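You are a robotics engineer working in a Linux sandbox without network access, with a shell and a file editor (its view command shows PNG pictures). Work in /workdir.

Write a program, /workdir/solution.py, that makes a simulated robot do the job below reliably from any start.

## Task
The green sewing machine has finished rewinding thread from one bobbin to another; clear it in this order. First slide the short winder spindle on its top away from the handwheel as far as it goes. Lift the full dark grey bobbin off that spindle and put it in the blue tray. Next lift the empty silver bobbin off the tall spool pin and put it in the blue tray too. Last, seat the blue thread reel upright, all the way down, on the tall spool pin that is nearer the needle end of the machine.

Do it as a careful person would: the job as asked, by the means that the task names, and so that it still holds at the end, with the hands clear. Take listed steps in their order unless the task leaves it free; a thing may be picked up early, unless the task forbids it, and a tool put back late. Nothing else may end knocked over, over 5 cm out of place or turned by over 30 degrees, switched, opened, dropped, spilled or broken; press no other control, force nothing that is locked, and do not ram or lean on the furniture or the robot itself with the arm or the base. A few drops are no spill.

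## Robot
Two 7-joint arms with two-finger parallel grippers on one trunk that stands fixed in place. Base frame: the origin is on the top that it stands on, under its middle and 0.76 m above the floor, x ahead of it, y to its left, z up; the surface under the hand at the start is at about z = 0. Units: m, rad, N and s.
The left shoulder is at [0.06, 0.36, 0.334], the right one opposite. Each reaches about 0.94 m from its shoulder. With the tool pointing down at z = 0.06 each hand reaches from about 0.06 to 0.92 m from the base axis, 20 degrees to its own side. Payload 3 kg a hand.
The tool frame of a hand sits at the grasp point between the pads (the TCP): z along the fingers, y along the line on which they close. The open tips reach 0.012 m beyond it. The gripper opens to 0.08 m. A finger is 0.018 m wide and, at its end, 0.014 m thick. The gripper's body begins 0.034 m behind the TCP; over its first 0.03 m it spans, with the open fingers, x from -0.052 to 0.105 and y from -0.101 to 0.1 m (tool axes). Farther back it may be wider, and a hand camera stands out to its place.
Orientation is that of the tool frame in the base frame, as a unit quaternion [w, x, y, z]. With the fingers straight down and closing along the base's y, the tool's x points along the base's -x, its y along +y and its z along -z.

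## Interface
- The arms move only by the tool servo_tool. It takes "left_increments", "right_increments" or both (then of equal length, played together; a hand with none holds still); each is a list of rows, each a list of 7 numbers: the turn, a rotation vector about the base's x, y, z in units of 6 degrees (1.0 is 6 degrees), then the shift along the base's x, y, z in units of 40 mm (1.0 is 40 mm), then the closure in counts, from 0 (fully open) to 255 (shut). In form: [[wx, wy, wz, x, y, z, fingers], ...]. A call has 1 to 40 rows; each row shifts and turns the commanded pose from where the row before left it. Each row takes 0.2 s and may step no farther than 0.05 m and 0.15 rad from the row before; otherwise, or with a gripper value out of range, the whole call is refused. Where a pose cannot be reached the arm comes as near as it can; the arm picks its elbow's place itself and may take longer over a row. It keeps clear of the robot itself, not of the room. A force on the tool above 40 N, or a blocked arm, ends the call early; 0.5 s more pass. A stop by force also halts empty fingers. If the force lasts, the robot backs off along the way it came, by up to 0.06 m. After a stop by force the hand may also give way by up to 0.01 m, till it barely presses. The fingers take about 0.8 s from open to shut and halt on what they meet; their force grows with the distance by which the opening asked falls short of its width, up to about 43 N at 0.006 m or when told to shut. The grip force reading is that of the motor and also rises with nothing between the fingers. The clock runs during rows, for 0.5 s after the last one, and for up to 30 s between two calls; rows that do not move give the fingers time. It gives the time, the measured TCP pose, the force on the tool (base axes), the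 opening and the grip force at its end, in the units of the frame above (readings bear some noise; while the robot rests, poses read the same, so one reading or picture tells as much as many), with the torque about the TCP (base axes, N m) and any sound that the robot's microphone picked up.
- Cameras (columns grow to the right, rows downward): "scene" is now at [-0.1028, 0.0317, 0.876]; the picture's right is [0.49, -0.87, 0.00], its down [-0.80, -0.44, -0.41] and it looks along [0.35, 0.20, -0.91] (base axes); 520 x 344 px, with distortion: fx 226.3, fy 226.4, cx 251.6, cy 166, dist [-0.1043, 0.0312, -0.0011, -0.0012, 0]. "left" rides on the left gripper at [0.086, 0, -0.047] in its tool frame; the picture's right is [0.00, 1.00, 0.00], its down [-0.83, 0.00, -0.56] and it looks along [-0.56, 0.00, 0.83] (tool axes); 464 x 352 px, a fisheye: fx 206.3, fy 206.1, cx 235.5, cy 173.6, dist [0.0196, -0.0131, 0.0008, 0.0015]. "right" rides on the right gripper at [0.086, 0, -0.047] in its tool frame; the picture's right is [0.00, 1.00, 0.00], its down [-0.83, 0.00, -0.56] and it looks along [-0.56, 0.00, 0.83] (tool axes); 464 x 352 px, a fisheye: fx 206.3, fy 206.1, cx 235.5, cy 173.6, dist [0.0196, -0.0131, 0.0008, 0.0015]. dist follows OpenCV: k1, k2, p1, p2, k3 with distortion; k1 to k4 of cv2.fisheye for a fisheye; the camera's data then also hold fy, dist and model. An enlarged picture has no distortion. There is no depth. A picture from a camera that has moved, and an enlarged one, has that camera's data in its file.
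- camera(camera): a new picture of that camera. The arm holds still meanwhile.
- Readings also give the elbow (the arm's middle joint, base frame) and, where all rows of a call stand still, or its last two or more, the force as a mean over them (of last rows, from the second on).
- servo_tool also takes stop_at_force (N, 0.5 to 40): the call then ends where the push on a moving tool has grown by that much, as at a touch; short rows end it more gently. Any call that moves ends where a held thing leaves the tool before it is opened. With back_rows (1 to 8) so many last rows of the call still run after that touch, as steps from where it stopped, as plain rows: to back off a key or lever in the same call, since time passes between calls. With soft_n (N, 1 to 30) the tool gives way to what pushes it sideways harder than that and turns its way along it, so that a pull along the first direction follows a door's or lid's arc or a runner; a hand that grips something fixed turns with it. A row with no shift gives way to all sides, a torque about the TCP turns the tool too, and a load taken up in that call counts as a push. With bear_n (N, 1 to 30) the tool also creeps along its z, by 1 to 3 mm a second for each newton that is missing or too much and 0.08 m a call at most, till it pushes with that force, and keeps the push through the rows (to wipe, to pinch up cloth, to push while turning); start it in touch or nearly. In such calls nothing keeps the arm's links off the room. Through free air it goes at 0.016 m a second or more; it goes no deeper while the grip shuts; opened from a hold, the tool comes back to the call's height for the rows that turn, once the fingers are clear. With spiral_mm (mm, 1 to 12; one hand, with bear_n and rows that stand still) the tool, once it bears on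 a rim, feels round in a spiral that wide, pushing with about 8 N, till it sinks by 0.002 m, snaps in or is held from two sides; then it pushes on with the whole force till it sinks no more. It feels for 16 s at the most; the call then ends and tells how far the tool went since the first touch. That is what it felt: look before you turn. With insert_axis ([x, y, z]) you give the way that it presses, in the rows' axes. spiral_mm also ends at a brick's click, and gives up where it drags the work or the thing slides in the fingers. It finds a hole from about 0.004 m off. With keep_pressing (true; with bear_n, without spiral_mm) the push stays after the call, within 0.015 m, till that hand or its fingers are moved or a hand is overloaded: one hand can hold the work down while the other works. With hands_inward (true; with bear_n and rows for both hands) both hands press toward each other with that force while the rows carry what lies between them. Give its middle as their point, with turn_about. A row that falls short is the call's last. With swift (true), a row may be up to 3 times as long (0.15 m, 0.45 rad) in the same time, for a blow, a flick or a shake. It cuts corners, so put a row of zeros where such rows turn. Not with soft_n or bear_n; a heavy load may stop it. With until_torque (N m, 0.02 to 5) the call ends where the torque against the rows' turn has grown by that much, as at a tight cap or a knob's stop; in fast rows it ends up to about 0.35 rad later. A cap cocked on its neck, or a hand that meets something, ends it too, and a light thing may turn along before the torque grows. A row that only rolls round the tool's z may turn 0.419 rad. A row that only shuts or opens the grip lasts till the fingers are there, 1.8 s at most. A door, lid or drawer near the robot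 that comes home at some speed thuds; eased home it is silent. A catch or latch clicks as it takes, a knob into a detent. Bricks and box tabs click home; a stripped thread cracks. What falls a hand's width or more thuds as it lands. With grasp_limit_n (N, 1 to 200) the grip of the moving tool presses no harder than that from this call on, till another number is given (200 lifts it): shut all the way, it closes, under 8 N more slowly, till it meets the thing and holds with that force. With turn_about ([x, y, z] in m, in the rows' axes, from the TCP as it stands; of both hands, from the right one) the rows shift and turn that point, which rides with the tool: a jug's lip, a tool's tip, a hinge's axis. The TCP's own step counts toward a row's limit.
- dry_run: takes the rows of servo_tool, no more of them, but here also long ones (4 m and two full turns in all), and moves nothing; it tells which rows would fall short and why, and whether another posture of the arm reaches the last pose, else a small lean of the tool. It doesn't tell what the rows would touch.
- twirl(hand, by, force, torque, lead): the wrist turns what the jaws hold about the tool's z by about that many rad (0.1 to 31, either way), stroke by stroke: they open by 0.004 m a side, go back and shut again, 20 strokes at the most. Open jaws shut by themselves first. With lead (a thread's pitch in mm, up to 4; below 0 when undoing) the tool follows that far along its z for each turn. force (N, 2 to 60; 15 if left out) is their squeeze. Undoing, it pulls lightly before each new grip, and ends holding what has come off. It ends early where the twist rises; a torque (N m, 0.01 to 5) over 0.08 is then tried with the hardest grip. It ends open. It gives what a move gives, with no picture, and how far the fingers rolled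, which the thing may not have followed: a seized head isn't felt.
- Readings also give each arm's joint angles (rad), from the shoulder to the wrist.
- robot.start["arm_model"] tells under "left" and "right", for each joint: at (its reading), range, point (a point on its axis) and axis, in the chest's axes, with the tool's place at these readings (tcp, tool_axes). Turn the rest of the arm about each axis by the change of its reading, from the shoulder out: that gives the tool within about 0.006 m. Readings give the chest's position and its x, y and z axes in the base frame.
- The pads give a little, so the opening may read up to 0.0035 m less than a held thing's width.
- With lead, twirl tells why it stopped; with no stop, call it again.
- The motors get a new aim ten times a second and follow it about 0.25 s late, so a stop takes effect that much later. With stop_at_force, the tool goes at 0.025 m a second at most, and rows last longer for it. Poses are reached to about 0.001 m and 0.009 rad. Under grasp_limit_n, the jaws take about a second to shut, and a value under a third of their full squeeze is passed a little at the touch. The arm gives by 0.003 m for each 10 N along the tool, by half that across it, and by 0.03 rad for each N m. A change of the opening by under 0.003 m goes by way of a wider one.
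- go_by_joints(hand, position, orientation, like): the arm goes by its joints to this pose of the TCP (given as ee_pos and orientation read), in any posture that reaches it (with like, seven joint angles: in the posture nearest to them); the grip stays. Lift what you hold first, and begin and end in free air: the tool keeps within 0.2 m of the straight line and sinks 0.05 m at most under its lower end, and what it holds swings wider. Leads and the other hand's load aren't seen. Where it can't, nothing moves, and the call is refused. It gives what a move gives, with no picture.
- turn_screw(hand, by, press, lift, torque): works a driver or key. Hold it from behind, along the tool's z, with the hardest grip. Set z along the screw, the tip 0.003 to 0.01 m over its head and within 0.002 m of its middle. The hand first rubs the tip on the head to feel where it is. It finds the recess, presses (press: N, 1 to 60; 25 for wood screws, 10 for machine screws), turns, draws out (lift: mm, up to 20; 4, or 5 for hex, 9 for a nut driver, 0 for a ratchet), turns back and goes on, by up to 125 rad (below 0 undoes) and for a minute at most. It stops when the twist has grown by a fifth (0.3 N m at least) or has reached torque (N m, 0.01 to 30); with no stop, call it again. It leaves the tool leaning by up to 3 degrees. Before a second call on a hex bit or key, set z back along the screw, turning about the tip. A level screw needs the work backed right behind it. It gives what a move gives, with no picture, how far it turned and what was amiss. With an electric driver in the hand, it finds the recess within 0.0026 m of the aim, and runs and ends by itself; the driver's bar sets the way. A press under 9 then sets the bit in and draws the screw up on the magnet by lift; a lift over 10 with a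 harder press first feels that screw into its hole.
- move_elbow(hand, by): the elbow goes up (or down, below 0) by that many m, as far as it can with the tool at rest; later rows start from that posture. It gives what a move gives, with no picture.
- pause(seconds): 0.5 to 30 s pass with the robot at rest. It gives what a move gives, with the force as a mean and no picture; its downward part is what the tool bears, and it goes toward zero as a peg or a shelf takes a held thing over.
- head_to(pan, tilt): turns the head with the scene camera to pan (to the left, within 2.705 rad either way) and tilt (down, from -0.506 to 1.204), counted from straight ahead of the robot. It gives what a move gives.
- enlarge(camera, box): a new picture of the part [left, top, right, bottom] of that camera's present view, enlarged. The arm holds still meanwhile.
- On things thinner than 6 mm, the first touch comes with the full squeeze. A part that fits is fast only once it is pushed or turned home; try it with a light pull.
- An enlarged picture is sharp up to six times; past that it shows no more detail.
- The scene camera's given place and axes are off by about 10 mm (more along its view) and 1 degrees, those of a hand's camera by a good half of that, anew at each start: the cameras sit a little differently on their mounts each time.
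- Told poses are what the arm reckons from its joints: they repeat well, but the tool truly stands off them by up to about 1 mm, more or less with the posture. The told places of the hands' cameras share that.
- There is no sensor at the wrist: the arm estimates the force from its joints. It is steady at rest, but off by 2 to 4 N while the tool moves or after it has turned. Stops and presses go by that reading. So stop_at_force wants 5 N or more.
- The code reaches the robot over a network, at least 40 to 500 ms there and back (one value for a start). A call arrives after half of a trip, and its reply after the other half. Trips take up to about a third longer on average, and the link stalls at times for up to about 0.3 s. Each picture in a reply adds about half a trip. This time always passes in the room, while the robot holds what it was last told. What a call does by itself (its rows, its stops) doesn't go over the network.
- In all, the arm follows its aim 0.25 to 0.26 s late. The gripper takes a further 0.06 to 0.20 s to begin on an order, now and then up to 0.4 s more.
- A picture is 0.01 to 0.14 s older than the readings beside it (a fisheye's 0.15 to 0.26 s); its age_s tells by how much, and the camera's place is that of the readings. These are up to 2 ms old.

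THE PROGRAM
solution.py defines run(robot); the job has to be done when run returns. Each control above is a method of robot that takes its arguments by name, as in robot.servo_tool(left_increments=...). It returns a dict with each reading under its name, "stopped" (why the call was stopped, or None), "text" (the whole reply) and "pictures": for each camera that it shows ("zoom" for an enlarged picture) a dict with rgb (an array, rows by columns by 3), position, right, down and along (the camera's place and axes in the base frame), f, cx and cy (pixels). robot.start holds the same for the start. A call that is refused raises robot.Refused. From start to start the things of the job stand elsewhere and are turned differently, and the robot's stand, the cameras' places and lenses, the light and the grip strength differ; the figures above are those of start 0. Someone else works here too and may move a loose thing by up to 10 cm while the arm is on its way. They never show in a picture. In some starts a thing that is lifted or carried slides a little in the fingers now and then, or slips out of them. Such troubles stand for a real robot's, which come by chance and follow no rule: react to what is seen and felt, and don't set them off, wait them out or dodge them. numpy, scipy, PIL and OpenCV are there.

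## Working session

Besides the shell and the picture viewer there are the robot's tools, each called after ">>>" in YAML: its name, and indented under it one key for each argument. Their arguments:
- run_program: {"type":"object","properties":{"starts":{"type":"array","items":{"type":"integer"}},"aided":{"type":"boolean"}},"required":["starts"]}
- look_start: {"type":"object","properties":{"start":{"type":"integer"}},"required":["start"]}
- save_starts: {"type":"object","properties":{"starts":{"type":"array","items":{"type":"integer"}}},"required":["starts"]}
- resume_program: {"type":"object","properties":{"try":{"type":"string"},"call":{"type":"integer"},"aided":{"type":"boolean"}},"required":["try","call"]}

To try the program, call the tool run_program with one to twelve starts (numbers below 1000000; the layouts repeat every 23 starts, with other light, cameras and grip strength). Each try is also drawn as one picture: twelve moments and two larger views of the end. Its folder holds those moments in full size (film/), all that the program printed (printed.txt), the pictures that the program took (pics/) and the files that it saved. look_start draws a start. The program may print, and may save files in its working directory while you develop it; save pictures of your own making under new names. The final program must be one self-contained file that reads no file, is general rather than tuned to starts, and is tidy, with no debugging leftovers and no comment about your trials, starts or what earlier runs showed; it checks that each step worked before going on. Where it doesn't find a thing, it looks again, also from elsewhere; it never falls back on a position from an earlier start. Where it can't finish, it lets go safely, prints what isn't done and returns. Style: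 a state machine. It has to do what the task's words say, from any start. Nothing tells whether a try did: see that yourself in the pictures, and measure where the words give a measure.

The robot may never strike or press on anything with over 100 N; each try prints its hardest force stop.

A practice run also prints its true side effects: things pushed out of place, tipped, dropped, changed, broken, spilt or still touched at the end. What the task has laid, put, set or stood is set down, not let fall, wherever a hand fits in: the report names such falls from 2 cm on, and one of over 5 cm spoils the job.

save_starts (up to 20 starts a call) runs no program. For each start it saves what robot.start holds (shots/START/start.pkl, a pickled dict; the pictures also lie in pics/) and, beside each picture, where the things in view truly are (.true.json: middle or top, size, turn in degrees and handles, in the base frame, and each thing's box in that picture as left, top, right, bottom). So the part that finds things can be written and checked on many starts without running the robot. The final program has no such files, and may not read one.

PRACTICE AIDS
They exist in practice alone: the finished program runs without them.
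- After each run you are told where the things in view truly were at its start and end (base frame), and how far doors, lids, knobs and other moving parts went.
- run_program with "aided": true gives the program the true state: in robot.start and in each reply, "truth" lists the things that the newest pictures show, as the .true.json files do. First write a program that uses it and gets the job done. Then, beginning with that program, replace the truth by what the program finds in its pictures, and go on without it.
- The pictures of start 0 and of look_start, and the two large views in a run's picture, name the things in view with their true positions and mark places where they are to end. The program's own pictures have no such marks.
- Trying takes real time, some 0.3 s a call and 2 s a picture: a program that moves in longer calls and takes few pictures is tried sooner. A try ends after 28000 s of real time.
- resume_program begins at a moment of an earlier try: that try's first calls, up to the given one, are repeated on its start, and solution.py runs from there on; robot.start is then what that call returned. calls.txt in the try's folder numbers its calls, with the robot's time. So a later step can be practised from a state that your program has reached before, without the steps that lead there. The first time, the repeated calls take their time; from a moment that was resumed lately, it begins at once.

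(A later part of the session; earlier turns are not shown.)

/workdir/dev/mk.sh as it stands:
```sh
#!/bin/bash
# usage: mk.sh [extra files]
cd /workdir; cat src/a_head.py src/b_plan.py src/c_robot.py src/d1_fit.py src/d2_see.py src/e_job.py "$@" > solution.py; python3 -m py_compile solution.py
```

```bash
cd /workdir; sed -n 1,310p src/e_job.py
```

```text
# ---------------------------------------------------------------- the job

WINDER, FULL_BOBBIN, EMPTY_BOBBIN, REEL = "winder spindle", "full bobbin", "empty bobbin", "thread reel"
STEPS = {WINDER: "slide the winder spindle to its stop", FULL_BOBBIN: "put the full bobbin in the tray",
         EMPTY_BOBBIN: "put the empty bobbin in the tray", REEL: "seat the thread reel on its spool pin"}
# Where a bobbin's foot is in the machine's frame (the winder's halfway along its slot), and the yaw to grip it with.
BOBBIN_SEATS = {FULL_BOBBIN: (WINDER_ENGAGED + (0.0, WINDER_TRAVEL / 2, WINDER_SEAT_Z), -90),
                EMPTY_BOBBIN: (NEEDLE_PIN + SEAT_Z * UP, 0)}

HOME = {"left": np.array([-1.45, 0.2, 1.15, 1.6, -0.2, 1.6, 0.0]),
        "right": np.array([0.0, -0.3, 0.0, 1.8, 0.0, 1.6, 0.0])}
TABLE_MIDDLE, TABLE_RADIUS = np.array([0.17, 0.07, 0.0]), 0.42
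VANTAGES = [(0.24, 0.12, 0.42), (0.46, 0.0, 0.42), (0.56, 0.35, 0.44), (0.22, 0.45, 0.45)]
ALL_YAWS = np.arange(-180, 180, 10)
OVERHEAD_LEAN = 34
BOBBIN_LEAN = 40
STRAY_LEANS = (0, 20, 40, 52)
BOBBIN_GRIP_Z = 0.017
BOBBIN_OPENING = 0.04
BOBBIN_LIFT = 0.08
BOBBIN_AREA_MM2 = 320
DEEP_GRIP_Z = 0.034
HIGH_GRIP_Z = 0.044
REEL_OPENING = 0.046
REEL_LIFT = 0.07
SEATING_LEANS = (15, 25, 35, 45)
FETCHING_LEANS = (-15, 0, 15, 30, 45, 60, 70)
RAISING_LEAN = -20
END_TO_END_LEANS = (-20, 0, 20, 35, 50)
LYING_GRIP_Z = REEL_LYING_Z + 0.004
LEAST_ROOM = 0.002
STATES_PER_STEP = 48
STATES_TO_GIVE_UP = 3


def tray_spots(tray, contents, load):
    """Ways to set a bobbin down in the tray (see choices), and a bonus for each. The fingers keep clear of the walls
    and of the contents, and places near an end are preferred, to leave room for more."""
    rim = [(BOBBIN_RADIUS * np.cos(angle), BOBBIN_RADIUS * np.sin(angle)) for angle in np.arange(0, 6.28, 0.5)]
    fingers = [(x, side * y) for side in (-1, 1) for x in (-0.014, -0.004, 0.007) for y in (0.012, 0.02, 0.028)]
    footprint = np.array(rim + fingers + [(0.013, side * y) for side in (-1, 1) for y in (0.02, 0.031)])
    spots = np.array([(x, y) for x in np.arange(-0.02, 0.021, 0.002) for y in np.arange(-0.04, 0.041, 0.002)])
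    taken = cKDTree(np.vstack([contents, (1.0, 1.0)]))
    options = []
    for yaw in ALL_YAWS:
        points = spots[:, None] + footprint @ Frame(0, 0, yaw).axes[:2, :2].T
        clearance = np.minimum((TRAY_FLOOR_HALF - np.abs(points)).min(axis=-1), taken.query(points)[0] - 0.002).min(axis=1)
        clearance = np.where(taken.query(spots)[0] > BOBBIN_RADIUS, clearance, -0.02)
        bonus = 3 * np.minimum(clearance, 0.004) + 0.06 * np.abs(spots[:, 1])
        best = bonus.argmax()
        options.append((*tray.outward((*spots[best], TRAY_FLOOR_Z + load.depth)), tray.yaw + yaw, load.lean, bonus[best]))
    options = np.array(options)
    options = options[options[:, 5] > options[:, 5].max() - 0.012]
    return options[:, :5], options[:, 5]


def reel_grip(reel, z, yaw, lean):
    """Where the TCP goes to grip the reel at this height and in this attitude, and the load that the hand then has.
    A lying reel is gripped near one end, to be raised by a quarter turn, or end to end, to be laid down elsewhere."""
    def standing(lean, depth):
        return Load(REEL, REEL_RADIUS, lean, depth, slack=REEL_HEIGHT - depth + 0.014)

    middle, ahead = at_height(reel.middle, z), Frame(0, 0, yaw).axes[:, 0]
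    if reel.upright:
        return middle, standing(lean, z)
    if abs(ahead @ reel.axis) > 0.7:
        return middle + (REEL_HEIGHT / 2 - HIGH_GRIP_Z) * ahead, standing(lean + 90, HIGH_GRIP_Z)
    return middle, Load(REEL, REEL_HEIGHT / 2, lean, z)


def fit_for_seating(load):
    return load.radius == REEL_RADIUS and min(SEATING_LEANS) <= load.lean <= max(SEATING_LEANS) and not load.doubtful


class Job:
    """The state machine. A state is a method that returns the next state, or raises Setback."""

    def __init__(self, robot):
        self.link = Link(robot)
        self.left, self.right = Arm(self.link, "left"), Arm(self.link, "right")
        self.scene = Camera(self.link, "scene")
        self.machine = self.tray = self.tray_stock = self.reel = self.last_lifted = None
        self.to_do, self.skipped, self.states_spent = list(STEPS), [], 0

    def run(self):
        state = self.survey
        while state and self.states_spent < STATES_PER_STEP + STATES_TO_GIVE_UP:
            self.states_spent += 1
            if self.states_spent > STATES_PER_STEP:
                state = self.give_up
            try:
                state = state()
            except (Setback, ValueError, IndexError) as setback:
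                print(f"{state.__name__}: {setback}")
                state = self.regroup
        for step in self.skipped + self.to_do:
            print(f"not done: {STEPS[step]}")

    @property
    def carrier(self):
        return next((arm for arm in (self.left, self.right) if arm.load), None)

    def other(self, arm):
        return self.right if arm is self.left else self.left

    def next_step(self):
        arm = self.carrier
        if arm and arm.load.name != REEL:
            return self.stow_bobbin
        if arm:
            return self.seat_reel if arm is self.left and fit_for_seating(arm.load) else self.move_reel
        if not self.to_do:
            return self.withdraw
        return {WINDER: self.slide_winder, REEL: self.take_reel}.get(self.to_do[0], self.take_bobbin)

    def step_done(self):
        print(f"done: {STEPS[self.to_do.pop(0)]}")
        self.states_spent = 0
        return self.next_step

    # ------------------------------------------------------------ getting about

    def planner(self, arm, riding=np.empty((0, 4)), mind_reel=True):
        """A planner for what is known now. `riding` are balls that stand for the fingers and their load."""
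        other = self.other(arm)
        centres, radii = other.chain.balls(other.joints[None], np.vstack([HAND_BALLS, finger_balls(0.08)]))
        return Planner(arm.chain, riding, other.chain, (centres[0], radii), self.machine, self.tray,
                       self.reel if mind_reel else None)

    def go_to_posture(self, arm, goal):
        """Rises into roomy space, and goes by the joints to the goal or above it. Tells whether a way was found."""
        planner = self.planner(arm, arm.riding)
        (rise, start), (_, above) = planner.way_up(arm.joints), planner.way_up(goal)
        if min(np.abs(arm.joints - posture).max() for posture in (goal, above)) < 0.08:
            return True
        path = planner.path(start, above)
        if path and rise:
            arm.glide(arm.position + rise * UP, arm.axes)
        for _ in range(25):
            if path and not planner.free(arm.joints, path[0], planner.margin(arm.joints, above) - 0.005):
                path = planner.path(arm.joints, above)
            if not path:
                break
            if arm.travel(path[0]):
                path.pop(0)
                if not path:
                    return True
        return False

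    def go_home(self, *arms):
        for arm in arms:
            if not self.go_to_posture(arm, HOME[arm.side]):
                raise Setback(f"no clear way home for the {arm.side} arm")

    def approach(self, arm, reaches, tries=4):
        """Brings the hand above the place of the first of the reaches that proves workable; gives it, or None."""
        tried = []
        for reach in reaches:
            if len(tried) == tries:
                break
            if reach.room < LEAST_ROOM or any(np.abs(reach.entry - other).max() < 0.5 for other in tried):
                continue
            tried.append(reach.entry)
            if self.go_to_posture(arm, reach.entry) and arm.can_shift(reach.place - arm.position):
                arm.glide(reach.place + reach.rise * UP, reach.axes)
                return reach
        return None

    def must_approach(self, arm, reaches):
        reach = self.approach(arm, reaches)
        if not reach:
            raise Setback(f"no clear way to the place for the {arm.side} arm")
        return reach

    def approach_with_either(self, reaches_of):
        """Approaches with the arm whose reaches have more room, or else with the other. Gives the arm and its reach,
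        or None."""
        self.go_home(self.right, self.left)
        plans = [(arm, reaches_of(arm)) for arm in (self.left, self.right)]
        for arm, reaches in sorted(plans, key=lambda plan: -plan[1][0].room if plan[1] else 0.0):
            self.go_home(self.other(arm))
            if reach := self.approach(arm, reaches, 3):
                self.calibrate(arm)
                return arm, reach
        return None

    def over_machine(self, place, yaw, lean, rise):
        """Brings the left hand `rise` above a place given in the machine's frame."""
        options = choices(self.machine.outward(place), [self.machine.yaw + yaw], [lean])
        return self.must_approach(self.left, self.planner(self.left).reaches(self.left.joints, options, rise))

    def hover(self, arm, options):
        """Brings the hand to one of the options, to look from there."""
        return self.approach(arm, self.planner(arm, arm.riding).reaches(arm.joints, options, 0.0))

    def get_clear(self):
        """Lets go of whatever isn't being carried, and raises the hands that are low."""
        for arm in (self.left, self.right):
            for _ in range(2):
                if arm.closure == 255 and not arm.load:
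                    arm.open(min(arm.opening + 0.01, 0.08))
                rise = min(0.08, 0.42 - arm.position[2])
                if rise < 0.01 or not arm.can_shift(rise * UP) or not arm.shift(rise * UP, 0.005, stop_at_force=15):
                    break
                arm.load = None

    def regroup(self):
        self.get_clear()
        return self.survey

    def withdraw(self):
        self.go_home(self.right, self.left)

    def give_up(self):
        self.get_clear()
        if self.carrier:
            self.put_on_table(self.carrier, self.free_spots(self.carrier.load.depth))
        self.withdraw()

    # ------------------------------------------------------------ looking

    def calibrate(self, arm):
        """Finds how the hand's camera really sits, from a picture of the fingers."""
        camera = arm.camera
        for opening in (0.03, 0.04, 0.02):
            if not camera.calibrated:
                arm.open(opening)
                error = mount_error(camera.close_up(arm.position, opening / 2 + 0.03), arm.position, arm.axes, arm.opening)
                if error is not None:
                    camera.error, camera.calibrated = error, True
        if not camera.calibrated:
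            raise Setback(f"the {arm.side} camera can't make out the fingers")

    def table_views(self):
        """Views of the table, the head's first and then the left hand's from several places. A view is a camera,
        its picture, and the middle and radius of the ground to be searched in it."""
        yield self.scene, self.scene.zoom(TABLE_MIDDLE, TABLE_RADIUS - 0.1), TABLE_MIDDLE, TABLE_RADIUS
        yield self.scene, self.scene.wide(), TABLE_MIDDLE, TABLE_RADIUS
        for place in VANTAGES:
            if self.hover(self.left, choices(place, np.arange(-120, 31, 30), [OVERHEAD_LEAN])):
                yield self.left.camera, self.left.camera.wide(), at_height(place, 0.0), TABLE_RADIUS - 0.1

    def spot_reel(self, camera, picture, middle, radius):
        """Looks closely at each place of a view that may be the reel. Reels among the other things don't count."""
        for place in reel_candidates(picture, middle, radius):
            if all(box_distance(self.machine.inward(place), *box) > 0 for box in CLUTTER_BOXES):
                reel = find_reel(camera.zoom(place + 0.01 * UP, 0.055), place, 0.02)
                if reel:
                    return reel
        return None

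    def look_for_machine(self):
        arm = self.left
        self.link.call("head_to", pan=0.3, tilt=1.2)
        for camera in (self.scene, arm.camera, self.right.camera):
            middle = find_machine(camera.wide())
            if middle is not None:
                break
        else:
            raise Setback("the machine is not to be seen")
        yaw = 0.0
        for height in (0.46, 0.44, 0.5):
            place = Frame(*middle[:2], yaw).outward((0.045, 0.0, height))
            if not self.hover(arm, choices(place, [yaw], [OVERHEAD_LEAN])):
                continue
            self.calibrate(arm)
            machine = find_deck(arm.camera.wide(), middle)
            if machine:
                self.machine, middle, yaw = machine, machine.outward(DECK_MIDDLE), machine.yaw
                if abs(machine.inward(arm.camera.place()[0])[0] - DECK_MIDDLE[0]) < 0.02:
                    return
        raise Setback("the machine's top is not made out")

    def survey(self):
        """Finds the machine, the tray and the reel, or sees that they are still in their places."""
        self.go_home(self.right, self.left)
        self.look_for_machine()
        if self.to_do == [REEL] and not self.carrier and self.reel_height() is not None:
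            return self.press_reel_home
        self.go_home(self.left)
        for view in self.table_views():
            tray = find_tray(*view[1:])
            if tray:
                self.tray = tray
                if not (self.carrier and self.carrier.load.name == REEL):
                    self.reel = self.spot_reel(*view) or self.reel
                if self.tray_stock is None:
                    self.look_into_tray(self.left)
                return self.next_step
        raise Setback("the tray is not to be seen")

    # ------------------------------------------------------------ the bobbins

    def grip_bobbin(self, arm, reach, foot, radius):
        """From above the reach's place, looks for the bobbin and grips it. Gives its foot, or None without a grip."""
        def look_from(offset, radius):
            arm.glide(foot + BOBBIN_GRIP_Z * UP + offset, reach.axes)
            return find_bobbin(arm.camera.zoom(foot + BOBBIN_HEIGHT * UP, radius + 0.022), foot, radius)

        arm.open(BOBBIN_OPENING)
        looks = (look_from((aside, aside, reach.rise), radius) for aside in (0.0, 0.025, -0.025))
        foot = next((seen for seen in looks if seen is not None), None)
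        if foot is None:
            return None
        arm.glide(foot + (BOBBIN_GRIP_Z + reach.rise) * UP, reach.axes)
        closer = look_from(0.02 * UP, 0.006)
        foot = foot if closer is None else closer
        arm.glide(foot + (BOBBIN_GRIP_Z + 0.02) * UP, reach.axes)
```

```bash
cd /workdir; sed -n 311,610p src/e_job.py; cat dev/aid.py dev/drop3.py dev/lg.py
```

```text
        arm.move(foot + BOBBIN_GRIP_Z * UP, reach.axes, 0.005, stop_at_force=10)
        if arm.position[2] < foot[2] + BOBBIN_GRIP_Z + 0.005 and arm.grip(BOBBIN_RADIUS):
            return foot
        self.get_clear()
        return None

    def grip_seated_bobbin(self, name):
        seat, yaw = BOBBIN_SEATS[name]
        reach = self.over_machine(seat + BOBBIN_GRIP_Z * UP, yaw, BOBBIN_LEAN, BOBBIN_LIFT)
        return self.grip_bobbin(self.left, reach, self.machine.outward(seat), 0.012)

    def slide_winder(self):
        """Slides the spindle by the bobbin on it till it stops, and sees that it is at the end of its slot."""
        arm, away = self.left, self.machine.axes[:, 1]
        foot = self.grip_seated_bobbin(FULL_BOBBIN)
        if foot is None:
            raise Setback("no bobbin is gripped on the winder")
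        for force in (7, 10, 14):
            start = arm.position
            stopped = arm.shift((WINDER_TRAVEL + 0.008) * away, 0.0015, stop_at_force=force)
            foot = foot + at_height(arm.position - start, 0.0)
            picture = arm.camera.close_up((self.machine.outward(WHEEL_PIN + SEAT_Z * UP) + foot) / 2, 0.045)
            bobbin, felt = find_bobbin(picture, foot, 0.005), find_felt(picture, self.machine.outward(WHEEL_PIN))
            if bobbin is None or felt is None:
                bobbin, felt = foot, self.machine.outward(WHEEL_PIN)
            if stopped and (bobbin - felt) @ away + (WHEEL_PIN - WINDER_ENGAGED)[1] > WINDER_TRAVEL - 0.002:
                self.step_done()
                return self.lift_bobbin
        raise Setback("the winder spindle is short of its stop")

    def take_bobbin(self):
        name = self.to_do[0]
        if self.grip_seated_bobbin(name) is not None:
            return self.lift_bobbin
        if name == self.last_lifted:
            return self.retrieve_bobbin
        raise Setback(f"the {name} is not gripped on its seat")

    def lift_bobbin(self):
        self.last_lifted = self.to_do[0]
        self.left.lift(Load(self.to_do[0], BOBBIN_RADIUS, BOBBIN_LEAN, BOBBIN_GRIP_Z), BOBBIN_LIFT)
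        return self.stow_bobbin

    def spot_bobbin(self, camera, picture, middle, radius):
        """Looks closely at each place of a view that may be a bobbin, but for the tray and later steps' seats."""
        later = [BOBBIN_SEATS[name][0] for name in self.to_do[1:] if name in BOBBIN_SEATS]
        for place in bobbin_candidates(picture, middle, radius):
            if (box_distance(self.tray.inward(place), *TRAY_BOX) > 0
                    and all(np.linalg.norm(self.machine.inward(place) - seat) > BOBBIN_RADIUS for seat in later)):
                close = camera.zoom(place + BOBBIN_HEIGHT * UP, 0.03)
                foot = find_bobbin(close, place, 0.006)
                if foot is not None and shows_windows(close, foot):
                    return foot
        return None

    def bobbin_views(self):
        """Views of where a dropped bobbin may lie: on the pin's tip, on the deck, on the table."""
        self.look_for_machine()
        picture = self.left.camera.wide()
        yield self.left.camera, picture, self.machine.outward(NEEDLE_PIN + (PIN_TOP_Z - 0.003) * UP), 0.008
        yield self.left.camera, picture, self.machine.outward(DECK_MIDDLE), 0.2
        self.go_home(self.left)
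        yield from self.table_views()

    def retrieve_bobbin(self):
        """Picks up a bobbin that is no longer on its seat. One that is nowhere to be seen is given up."""
        name = self.to_do[0]
        if self.tray_has_gained(self.left):
            return self.step_done()
        foot = next((foot for view in self.bobbin_views() if (foot := self.spot_bobbin(*view)) is not None), None)
        if foot is None:
            print(f"the {name} is not to be seen")
            self.skipped.append(self.to_do.pop(0))
            return self.next_step
        options = choices(foot + BOBBIN_GRIP_Z * UP, ALL_YAWS, STRAY_LEANS)
        fingers, bonus = finger_balls(BOBBIN_OPENING, 0.02), 0.01 * (options[:, 4] == BOBBIN_LEAN)
        found = self.approach_with_either(
            lambda arm: self.planner(arm, fingers).reaches(arm.joints, options, BOBBIN_LIFT, bonus))
        if not found:
            raise Setback(f"no clear way to the {name}")
        arm, reach = found
        if self.grip_bobbin(arm, reach, foot, 0.025) is None:
            raise Setback(f"the {name} is not gripped where it was seen")
        arm.lift(Load(name, BOBBIN_RADIUS, reach.lean, BOBBIN_GRIP_Z), BOBBIN_LIFT)
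        return self.stow_bobbin

    def look_into_tray(self, arm):
        """Finds the tray anew from above, with the hand beside the line of sight, and notes what lies in it."""
        for _ in range(3):
            was = self.tray
            options = [(*Frame(was.x, was.y, yaw).outward((0.055, 0.0, 0.15)), yaw, BOBBIN_LEAN)
                       for yaw in was.yaw + np.array([-110, -90, -70, 70, 90, 110])]
            if not self.hover(arm, np.array(options)):
                raise Setback("no clear way to above the tray")
            picture = arm.camera.wide()
            tray = find_tray(picture, (was.x, was.y), 0.25)
            if not tray:
                break
            self.tray, shift = tray, np.array([tray.x - was.x, tray.y - was.y, 0.0])
            if not self.scene.calibrated and np.linalg.norm(shift) < 0.035:
                self.scene.error[3:], self.scene.calibrated = self.scene.place()[1] @ shift, True
                self.reel = self.reel and Reel(self.reel.middle + shift, self.reel.axis)
            if np.linalg.norm(shift) < 0.02:
                self.tray_stock = tray_contents(arm.camera.zoom(tray.outward(0.01 * UP), 0.075), tray)
                return picture
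        raise Setback("the tray is not where it was")

    def tray_has_gained(self, arm):
        """Whether there is a bobbin more in the tray than at the last look."""
        before = self.tray_stock
        self.look_into_tray(arm)
        return len(self.tray_stock) > len(before) + BOBBIN_AREA_MM2 / 3

    def stow_bobbin(self):
        arm = self.carrier
        for _ in range(4):
            picture = self.look_into_tray(arm)
            self.reel = find_reel(picture, self.tray.outward(np.zeros(3)), 0.16) or self.reel
            options, bonus = tray_spots(self.tray, self.tray_stock, arm.load)
            reach = self.must_approach(arm, self.planner(arm).reaches(arm.joints, options, 0.04, bonus))
            tray = find_tray(arm.camera.wide(), reach.place, 0.1, self.tray)
            if tray and np.linalg.norm(tray.inward(reach.place) - self.tray.inward(reach.place)) < 0.004:
                break
        else:
            raise Setback("the tray does not stay in its place")
        arm.set_down(reach, 0.026)
        if not self.tray_has_gained(arm):
            raise Setback(f"the {self.to_do[0]} is not seen in the tray")
        self.go_home(self.right)
        return self.step_done()

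    # ------------------------------------------------------------ the reel

    def reel_reaches(self, arm, heights, yaws, leans):
        """Ways to grip the reel; of the heights, the first is preferred."""
        reel = self.reel
        options = np.array([(*reel_grip(reel, z, yaw, lean)[0], yaw, lean)
                            for z in heights for yaw in yaws for lean in leans])
        fingers = finger_balls(reel_grip(reel, *options[0, 2:])[1].opening, 0.005 if reel.upright else 0.018)
        return self.planner(arm, fingers, mind_reel=False).reaches(
            arm.joints, options, REEL_LIFT, 0.008 * (options[:, 2] == heights[0]), play=4 if reel.upright else 0)

    def approach_reel(self):
        """Prefers the grip that leads soonest to seating the reel, unless it is cramped. Gives an arm and its reach."""
        if self.reel.upright:
            reaches = self.reel_reaches(self.left, (DEEP_GRIP_Z, HIGH_GRIP_Z), ALL_YAWS, SEATING_LEANS)
            if reaches and reaches[0].room > 0.01:
                self.go_home(self.right)
                if reach := self.approach(self.left, reaches, 2):
                    return self.left, reach
            grips = [((DEEP_GRIP_Z, HIGH_GRIP_Z), ALL_YAWS, FETCHING_LEANS)]
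        else:
            yaws = np.degrees(np.arctan2(self.reel.axis[1], self.reel.axis[0])) + np.array([0, 180])
            grips = [([LYING_GRIP_Z], yaws, [RAISING_LEAN]), ([LYING_GRIP_Z], yaws + 90, END_TO_END_LEANS)]
        for grip in grips:
            if found := self.approach_with_either(lambda arm: self.reel_reaches(arm, *grip)):
                return found
        raise Setback("no clear way to the reel")

    def look_at_reel(self, arm, radius):
        """The reel as the hand sees it, if it is within `radius` of where it was."""
        was = self.reel
        picture = arm.camera.zoom(was.middle + 0.01 * UP, radius + 0.04)
        return find_reel(picture, was.middle, radius, expect_lying=not was.upright)

    def take_reel(self):
        self.go_home(self.right, self.left)
        self.reel = next((reel for view in self.table_views() if (reel := self.spot_reel(*view))), None)
        if not self.reel:
            raise Setback("the reel is not to be seen")
        for _ in range(4):
            arm, reach = self.approach_reel()
            was, grip = self.reel, (reach.place[2], reach.yaw, reach.lean)
            arm.open(reel_grip(was, *grip)[1].opening)
            self.reel = self.look_at_reel(arm, 0.028) or self.spot_reel(arm.camera, arm.camera.wide(), was.middle, 0.15)
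            if not self.reel:
                raise Setback("the reel is no longer where it was")
            if length(self.reel.middle - was.middle) < 0.008 and abs(self.reel.axis @ was.axis) > 0.99:
                return self.grip_reel(arm, grip, reach.axes)
        raise Setback("the reel does not stay in its place")

    def grip_reel(self, arm, grip, axes):
        """From above the reel, takes a closer look, grips it and lifts it."""
        above = (REEL_HEIGHT + 0.023 - grip[0] if self.reel.upright else 0.04) * UP
        arm.glide(reel_grip(self.reel, *grip)[0] + above, axes)
        reel = self.look_at_reel(arm, 0.01)
        if not reel or reel.upright != self.reel.upright:
            raise Setback("the reel is no longer where it was")
        self.reel = reel
        place, load = reel_grip(reel, *grip)
        arm.glide(place + above, axes)
        if arm.move(place, axes, 0.005, stop_at_force=8) and arm.position[2] > place[2] + 0.004:
            raise Setback("the fingers met something above the reel")
        if not arm.grip(load.radius):
            raise Setback("the fingers have not closed on the reel")
        self.reel = None
        arm.lift(load, REEL_LIFT)
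        return self.next_step

    def free_spots(self, z):
        """Places at this height in front of the robot, with room on the table under them."""
        spots = np.array([(x, y, z) for x in np.arange(0.12, 0.35, 0.02) for y in np.arange(-0.02, 0.25, 0.02)])
        free = box_distance(self.tray.inward(spots)[:, :2], -TRAY_HALF, TRAY_HALF) > 0.04
        for box in MACHINE_BOXES:
            free &= box_distance(self.machine.inward(spots), *box) > 0.04
        if self.reel:
            free &= np.linalg.norm((spots - self.reel.middle)[:, :2], axis=1) > 0.07
        return spots[free]

    def put_on_table(self, arm, spots):
        planner = self.planner(arm, finger_balls(arm.load.opening, 0.018))
        reach = self.must_approach(arm, planner.reaches(arm.joints, choices(spots, ALL_YAWS, [arm.load.lean]), 0.07))
        arm.set_down(reach, arm.load.opening)
        return reach.place

    def move_reel(self):
        """Puts the reel down where the left hand has room for a grip that is fit for seating it."""
        arm = self.carrier
        left = Planner(self.left.chain, finger_balls(REEL_OPENING), self.right.chain, (np.ones((1, 3)), np.zeros(1)),
                       self.machine, self.tray, None)
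        options = choices(self.free_spots(DEEP_GRIP_Z), np.arange(-130, 1, 10), SEATING_LEANS)
        good = left.reaches(HOME["left"], options, REEL_LIFT)
        if not good:
            raise Setback("no place is free for the reel")
        spots = [at_height(reach.place, arm.load.depth) for reach in good if reach.room > min(good[0].room, ROOMY) - 0.003]
        self.reel = Reel(at_height(self.put_on_table(arm, np.unique(spots, axis=0)), REEL_HEIGHT / 2), UP)
        return self.take_reel

    def seat_reel(self):
        """Sees the reel's foot and the pin in one pose, brings the one over the other and feels the reel down."""
        arm, load, back = self.left, self.left.load, self.machine.axes[:, 0]
        reach = self.over_machine(NEEDLE_PIN + (SEAT_Z + load.depth) * UP, 0, load.lean, 0.11)
        pin = self.machine.outward(NEEDLE_PIN)
        arm.glide(arm.position + 0.035 * back, reach.axes)
        for offset in (0.035, 0.05):
            arm.glide(at_height(pin, PIN_TOP_Z + load.depth + 0.02) + offset * back, reach.axes)
            felt = find_felt(arm.camera.close_up(at_height(pin, SEAT_Z), 0.03), pin)
            reel = find_held_reel(arm.camera.close_up(arm.position - 0.012 * UP, 0.042),
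                                  arm.position + (REEL_HEIGHT - load.depth) * UP)
            if reel and felt is not None:
                break
        else:
            load.doubtful = not reel
            raise Setback("the reel and the pin are not both made out")
        foot = (reel.foot - arm.position) @ arm.axes
        axes = Rotation.from_rotvec(np.cross(reel.axis, UP)).as_matrix() @ arm.axes

        def foot_z():
            return (arm.position + arm.axes @ foot)[2]

        if foot_z() < PIN_TOP_Z + 0.012:
            arm.glide(arm.position + (PIN_TOP_Z + 0.012 - foot_z()) * UP, arm.axes)
        for height in (0.012, 0.005, 0.004):
            arm.glide(at_height(felt, PIN_TOP_Z + height) - axes @ foot, axes)
        if arm.shift(-0.014 * UP, 0.001, stop_at_force=6):
            arm.servo([np.zeros(6)] * 3, bear_n=6, spiral_mm=4, insert_axis=[0, 0, -1])
        if foot_z() > PIN_TOP_Z - 0.005:
            load.doubtful = True
            raise Setback("the pin has not found the reel's hole")
        for _ in range(3):
            if foot_z() > SEAT_Z + 0.002:
                arm.shift((SEAT_Z - 0.006 - foot_z()) * UP, 0.003, stop_at_force=8)
        arm.open(REEL_OPENING)
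        arm.shift(0.08 * UP, 0.01)
        return self.press_reel_home

    def reel_height(self):
        pin = self.machine.outward(NEEDLE_PIN)
        return reel_height_on_pin(self.left.camera.zoom(at_height(pin, SEAT_Z + REEL_HEIGHT), 0.04), pin)

    def press_reel_home(self):
        """Sees whether the reel is all the way down on the pin, and pushes it down if it is not."""
        arm = self.left
        arm.open(REEL_OPENING)
        for _ in range(3):
            reach = self.over_machine(NEEDLE_PIN + (SEAT_Z + HIGH_GRIP_Z) * UP, 0, OVERHEAD_LEAN, 0.09)
            height = self.reel_height()
            if height is None:
                raise Setback("the reel is not seen on the pin")
            if height < 0.003:
                return self.step_done()
            if arm.move(reach.place + height * UP, reach.axes, 0.005, stop_at_force=10) or not arm.grip(REEL_RADIUS):
                break
            arm.shift(-(height + 0.005) * UP, 0.002, stop_at_force=12)
            arm.open(REEL_OPENING)
            arm.shift(0.08 * UP, 0.01)
        raise Setback("the reel is not all the way down")


def run(robot):
    Job(robot).run()


# ---- development aids
import pickle, builtins, sys, time
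_logf = open("log.txt", "w")
_print = builtins.print
def log(*a):
    _print(*a, file=_logf, flush=True)
def print(*a):
    log("##", *a)
    if not str(a[0]).startswith("done"): _print(*a)
np.set_printoptions(precision=4, suppress=True, linewidth=200)
TRUTH, LOG, KNOWN, NCALL = {}, [], set(), [0]
def _learn(reply):
    t = reply.get("truth")
    if t:
        things = t if isinstance(t, list) else t.get("things", [])
        for th in things:
            if th["name"] == "thread reel" and th["centre"][0] > .45 and th["centre"][1] > .5: continue
            if th["name"] == "bobbin" and not TRUTH.get("bobbin") is None and th is not [t for t in things if t["name"] == "bobbin"][0]:
                TRUTH["red bobbin"] = th; continue
            TRUTH[th["name"]] = th
_call = Link.call
def _call2(self, name, **a):
    NCALL[0] += 1
    try:
        r = _call(self, name, **a)
    except Setback as e:
        log("    REFUSED", str(e)[:200], np.round(a.get("like", 0), 2))
        raise
    _learn(r)
    extra = {k: v for k, v in r.items() if k not in KNOWN and not any(w in k for w in ("mean force", "joints allow", "times; it", "taken", "stopped in row", "every row"))}
    stop = r.get("stopped")
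    s = "right" if "right_increments" in a or a.get("hand") == "right" else "left"
    if stop or (extra and name != "dry_run"):
        log("   ", name, "t", r.get("t"), "at", r.get(s + "_ee_pos"), "F", r.get(s + "_ft_force"), "w", r.get(s + "_gripper_width"), "stopped", stop and ("touch" if "as much as was asked" in stop else stop[:160]), str(extra)[:200])
    if name == "go_by_joints":
        d = np.array(r[a["hand"] + "_joint angles"]) - a["like"]
        if np.abs(d).max() > 0.3: log("    joints off", np.round(a["like"], 2), np.round(d, 2))
    return r
Link.call = _call2
def _save(cls):
    inner = cls.picture
    def picture(self, data):
        p = inner(self, data)
        if cls is Camera and isinstance(self, HandCamera): return p
        f = sys._getframe(1)
        while f.f_code.co_name in ("wide", "zoom", "close_up", "picture", "<genexpr>"): f = f.f_back
        d = dict(data); d["rgb"] = cv2.imencode(".png", np.asarray(d["rgb"], np.uint8))[1]
        LOG.append(1); p.number = len(LOG)
        pickle.dump(dict(tag=f.f_code.co_name, data=d, readings={k: v for k, v in self.link.readings.items() if k != "pictures"}, truth=dict(TRUTH),
                         error=self.error.copy(), cast=self.cast, hand=p.hand), open(f"p{len(LOG):03d}_{f.f_code.co_name}.pkl", "wb"))
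        return p
    cls.picture = picture
_save(Camera); _save(HandCamera)
_SEEN = []
_fit = fit
def fit(*a, **k):
    r = _fit(*a, **k); _SEEN.append(round(float(r[1]), 2)); return r
def _short(r):
    if isinstance(r, Frame): return f"({r.x:.4f} {r.y:.4f} {r.yaw:.1f})"
    if isinstance(r, Reel): return f"{r.middle} {np.round(r.axis, 3)}"
    if isinstance(r, np.ndarray) and r.ndim == 2: return f"{len(r)} points"
    return r
def _watch(name):
    inner = globals()[name]
    def f(picture, *a, **k):
        _SEEN.clear(); t = time.process_time(); r = inner(picture, *a, **k)
        log(f"    p{getattr(picture, 'number', 0)} {name} ->", _short(r), _SEEN, f"{time.process_time() - t:.1f}s"); return r
    globals()[name] = f
for _n in [n for n in globals() if n.startswith("find_")] + ["mount_error", "shows_windows", "tray_contents", "reel_height_on_pin"]: _watch(_n)
def _trace(name):
    inner = getattr(Job, name)
    def f(self, *a, **k):
        r = self.link.readings
        if name == "approach":
            res = inner(self, *a, **k)
            log(f"  [{r['t']}] approach {a[0].side}", res and f"{res.place} yaw {res.yaw:.0f} lean {res.lean} room {res.room:.3f} {np.round(res.entry, 2)}")
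            return res
        log(f"[{r['t']}] call {NCALL[0]} {name} w{r['left_gripper_width']}/{r['right_gripper_width']}")
        return inner(self, *a, **k)
    f.__name__ = name
    setattr(Job, name, f)
for _n in "approach survey regroup slide_winder take_bobbin retrieve_bobbin lift_bobbin stow_bobbin take_reel move_reel seat_reel press_reel_home withdraw give_up".split():
    if hasattr(Job, _n): _trace(_n)
_init = Link.__init__
def _init2(self, robot):
    pics = dict(robot.start.get("pictures", {}))
    last = {}
    for c in ("scene", "left", "right"):
        if c not in pics:
            r = robot.camera(camera=c); pics[c] = r["pictures"][c]; _learn(r)
    if "left_ee_pos" not in robot.start:
        last = robot.pause(seconds=0.5)
    _init(self, robot); self.readings.update(last); self.readings["pictures"] = pics
    KNOWN.update(self.readings.keys()); KNOWN.update(["truth", "stopped", "text", "pictures"]); _learn(robot.start)
Link.__init__ = _init2
_gtp = Job.go_to_posture
def _gtp2(self, arm, goal):
    ok = _gtp(self, arm, goal)
    if not ok: log("    NO PATH", arm.side, np.round(arm.joints, 2), np.round(goal, 2))
    return ok
Job.go_to_posture = _gtp2
_cs = Arm.can_shift
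def _cs2(self, way):
    ok = _cs(self, way)
    if not ok: log("    CANT SHIFT", self.side, self.position, way, np.round(self.joints, 2), self.link.readings["text"][:300].replace("\n", " "))
    return ok
Arm.can_shift = _cs2


# ---- fault injection: let the reel go while the hand moves
_rng = np.random.default_rng()
_DROPPED = set()
_lift = Arm.lift
def _lift2(self, load, height):
    _lift(self, load, height)
    if load.name != REEL or load.name in _DROPPED: return
    _DROPPED.add(load.name)
    try:
        self.shift(_rng.uniform(0.02, 0.1) * UP)
        self.shift(np.zeros(3), turn=self.axes[:, 1] * _rng.choice([-0.3, 0.3]))
    except Setback:
        pass
    a = _rng.uniform(0, 6.28)
    wide = int(255 * (1 - (self.opening + .012) / .08))
    self.link.call("servo_tool", **{f"{self.side}_increments": [[0, 0, 0, .15 * np.cos(a), .15 * np.sin(a), .1, wide]] * 5})
    self.link.call("servo_tool", **{f"{self.side}_increments": [[0, 0, 0, 0, 0, 0, 255]] * 5})
    print("INJECT", load.name)
    self.check_load()
Arm.lift = _lift2
"""compact log summary: lg.py RUNGLOB"""
import sys, glob, re
for d in sorted(glob.glob(f"/workdir/runs/{sys.argv[1]}")):
    try: L = open(d + "/log.txt").read().splitlines()
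    except FileNotFoundError: continue
    states, notes, low = [], [], {}
    for l in L:
        m = re.match(r"\[([\d.]+)\] call (\d+) (\w+)", l)
        if m:
            if m[3] not in ("lift_bobbin",): states.append(f"{m[3].split('_')[0]}@{float(m[1]):.0f}/{m[2]}")
            continue
        if l.startswith("##"):
            if not l.startswith("## done"): notes.append(l)
            continue
        m = re.match(r"\s+p(\d+) (\w+) -> (.*) (\[[^\[]*\]) ([\d.]+)s", l)
        if m:
            seen = eval(m[4])
            if m[3].startswith("None"): notes.append(f"p{m[1]} {m[2]} None {seen}")
            elif seen: low[m[2]] = min(low.get(m[2], 1), max(seen))
            continue
        if "approach" in l:
            m = re.search(r"room ([-\d.]+)", l)
            if not m or float(m[1]) < 0.008 or "right" in l: notes.append(l.strip()[:100])
            continue
        if "stopped touch" in l and "heard" not in l: continue
        if "'heard': 'click'" in l: continue
        notes.append(l.strip()[:230])
    print("==", d.split("/")[-1], " ".join(states))
    print("   low:", " ".join(f"{k.replace('find_','')}={v}" for k, v in low.items()))
    for n in notes: print("   ", n)
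```

```bash
cd /workdir; cp -r src dev/src_v4; dev/mk.sh dev/aid.py && echo ok
```

```text
ok
```

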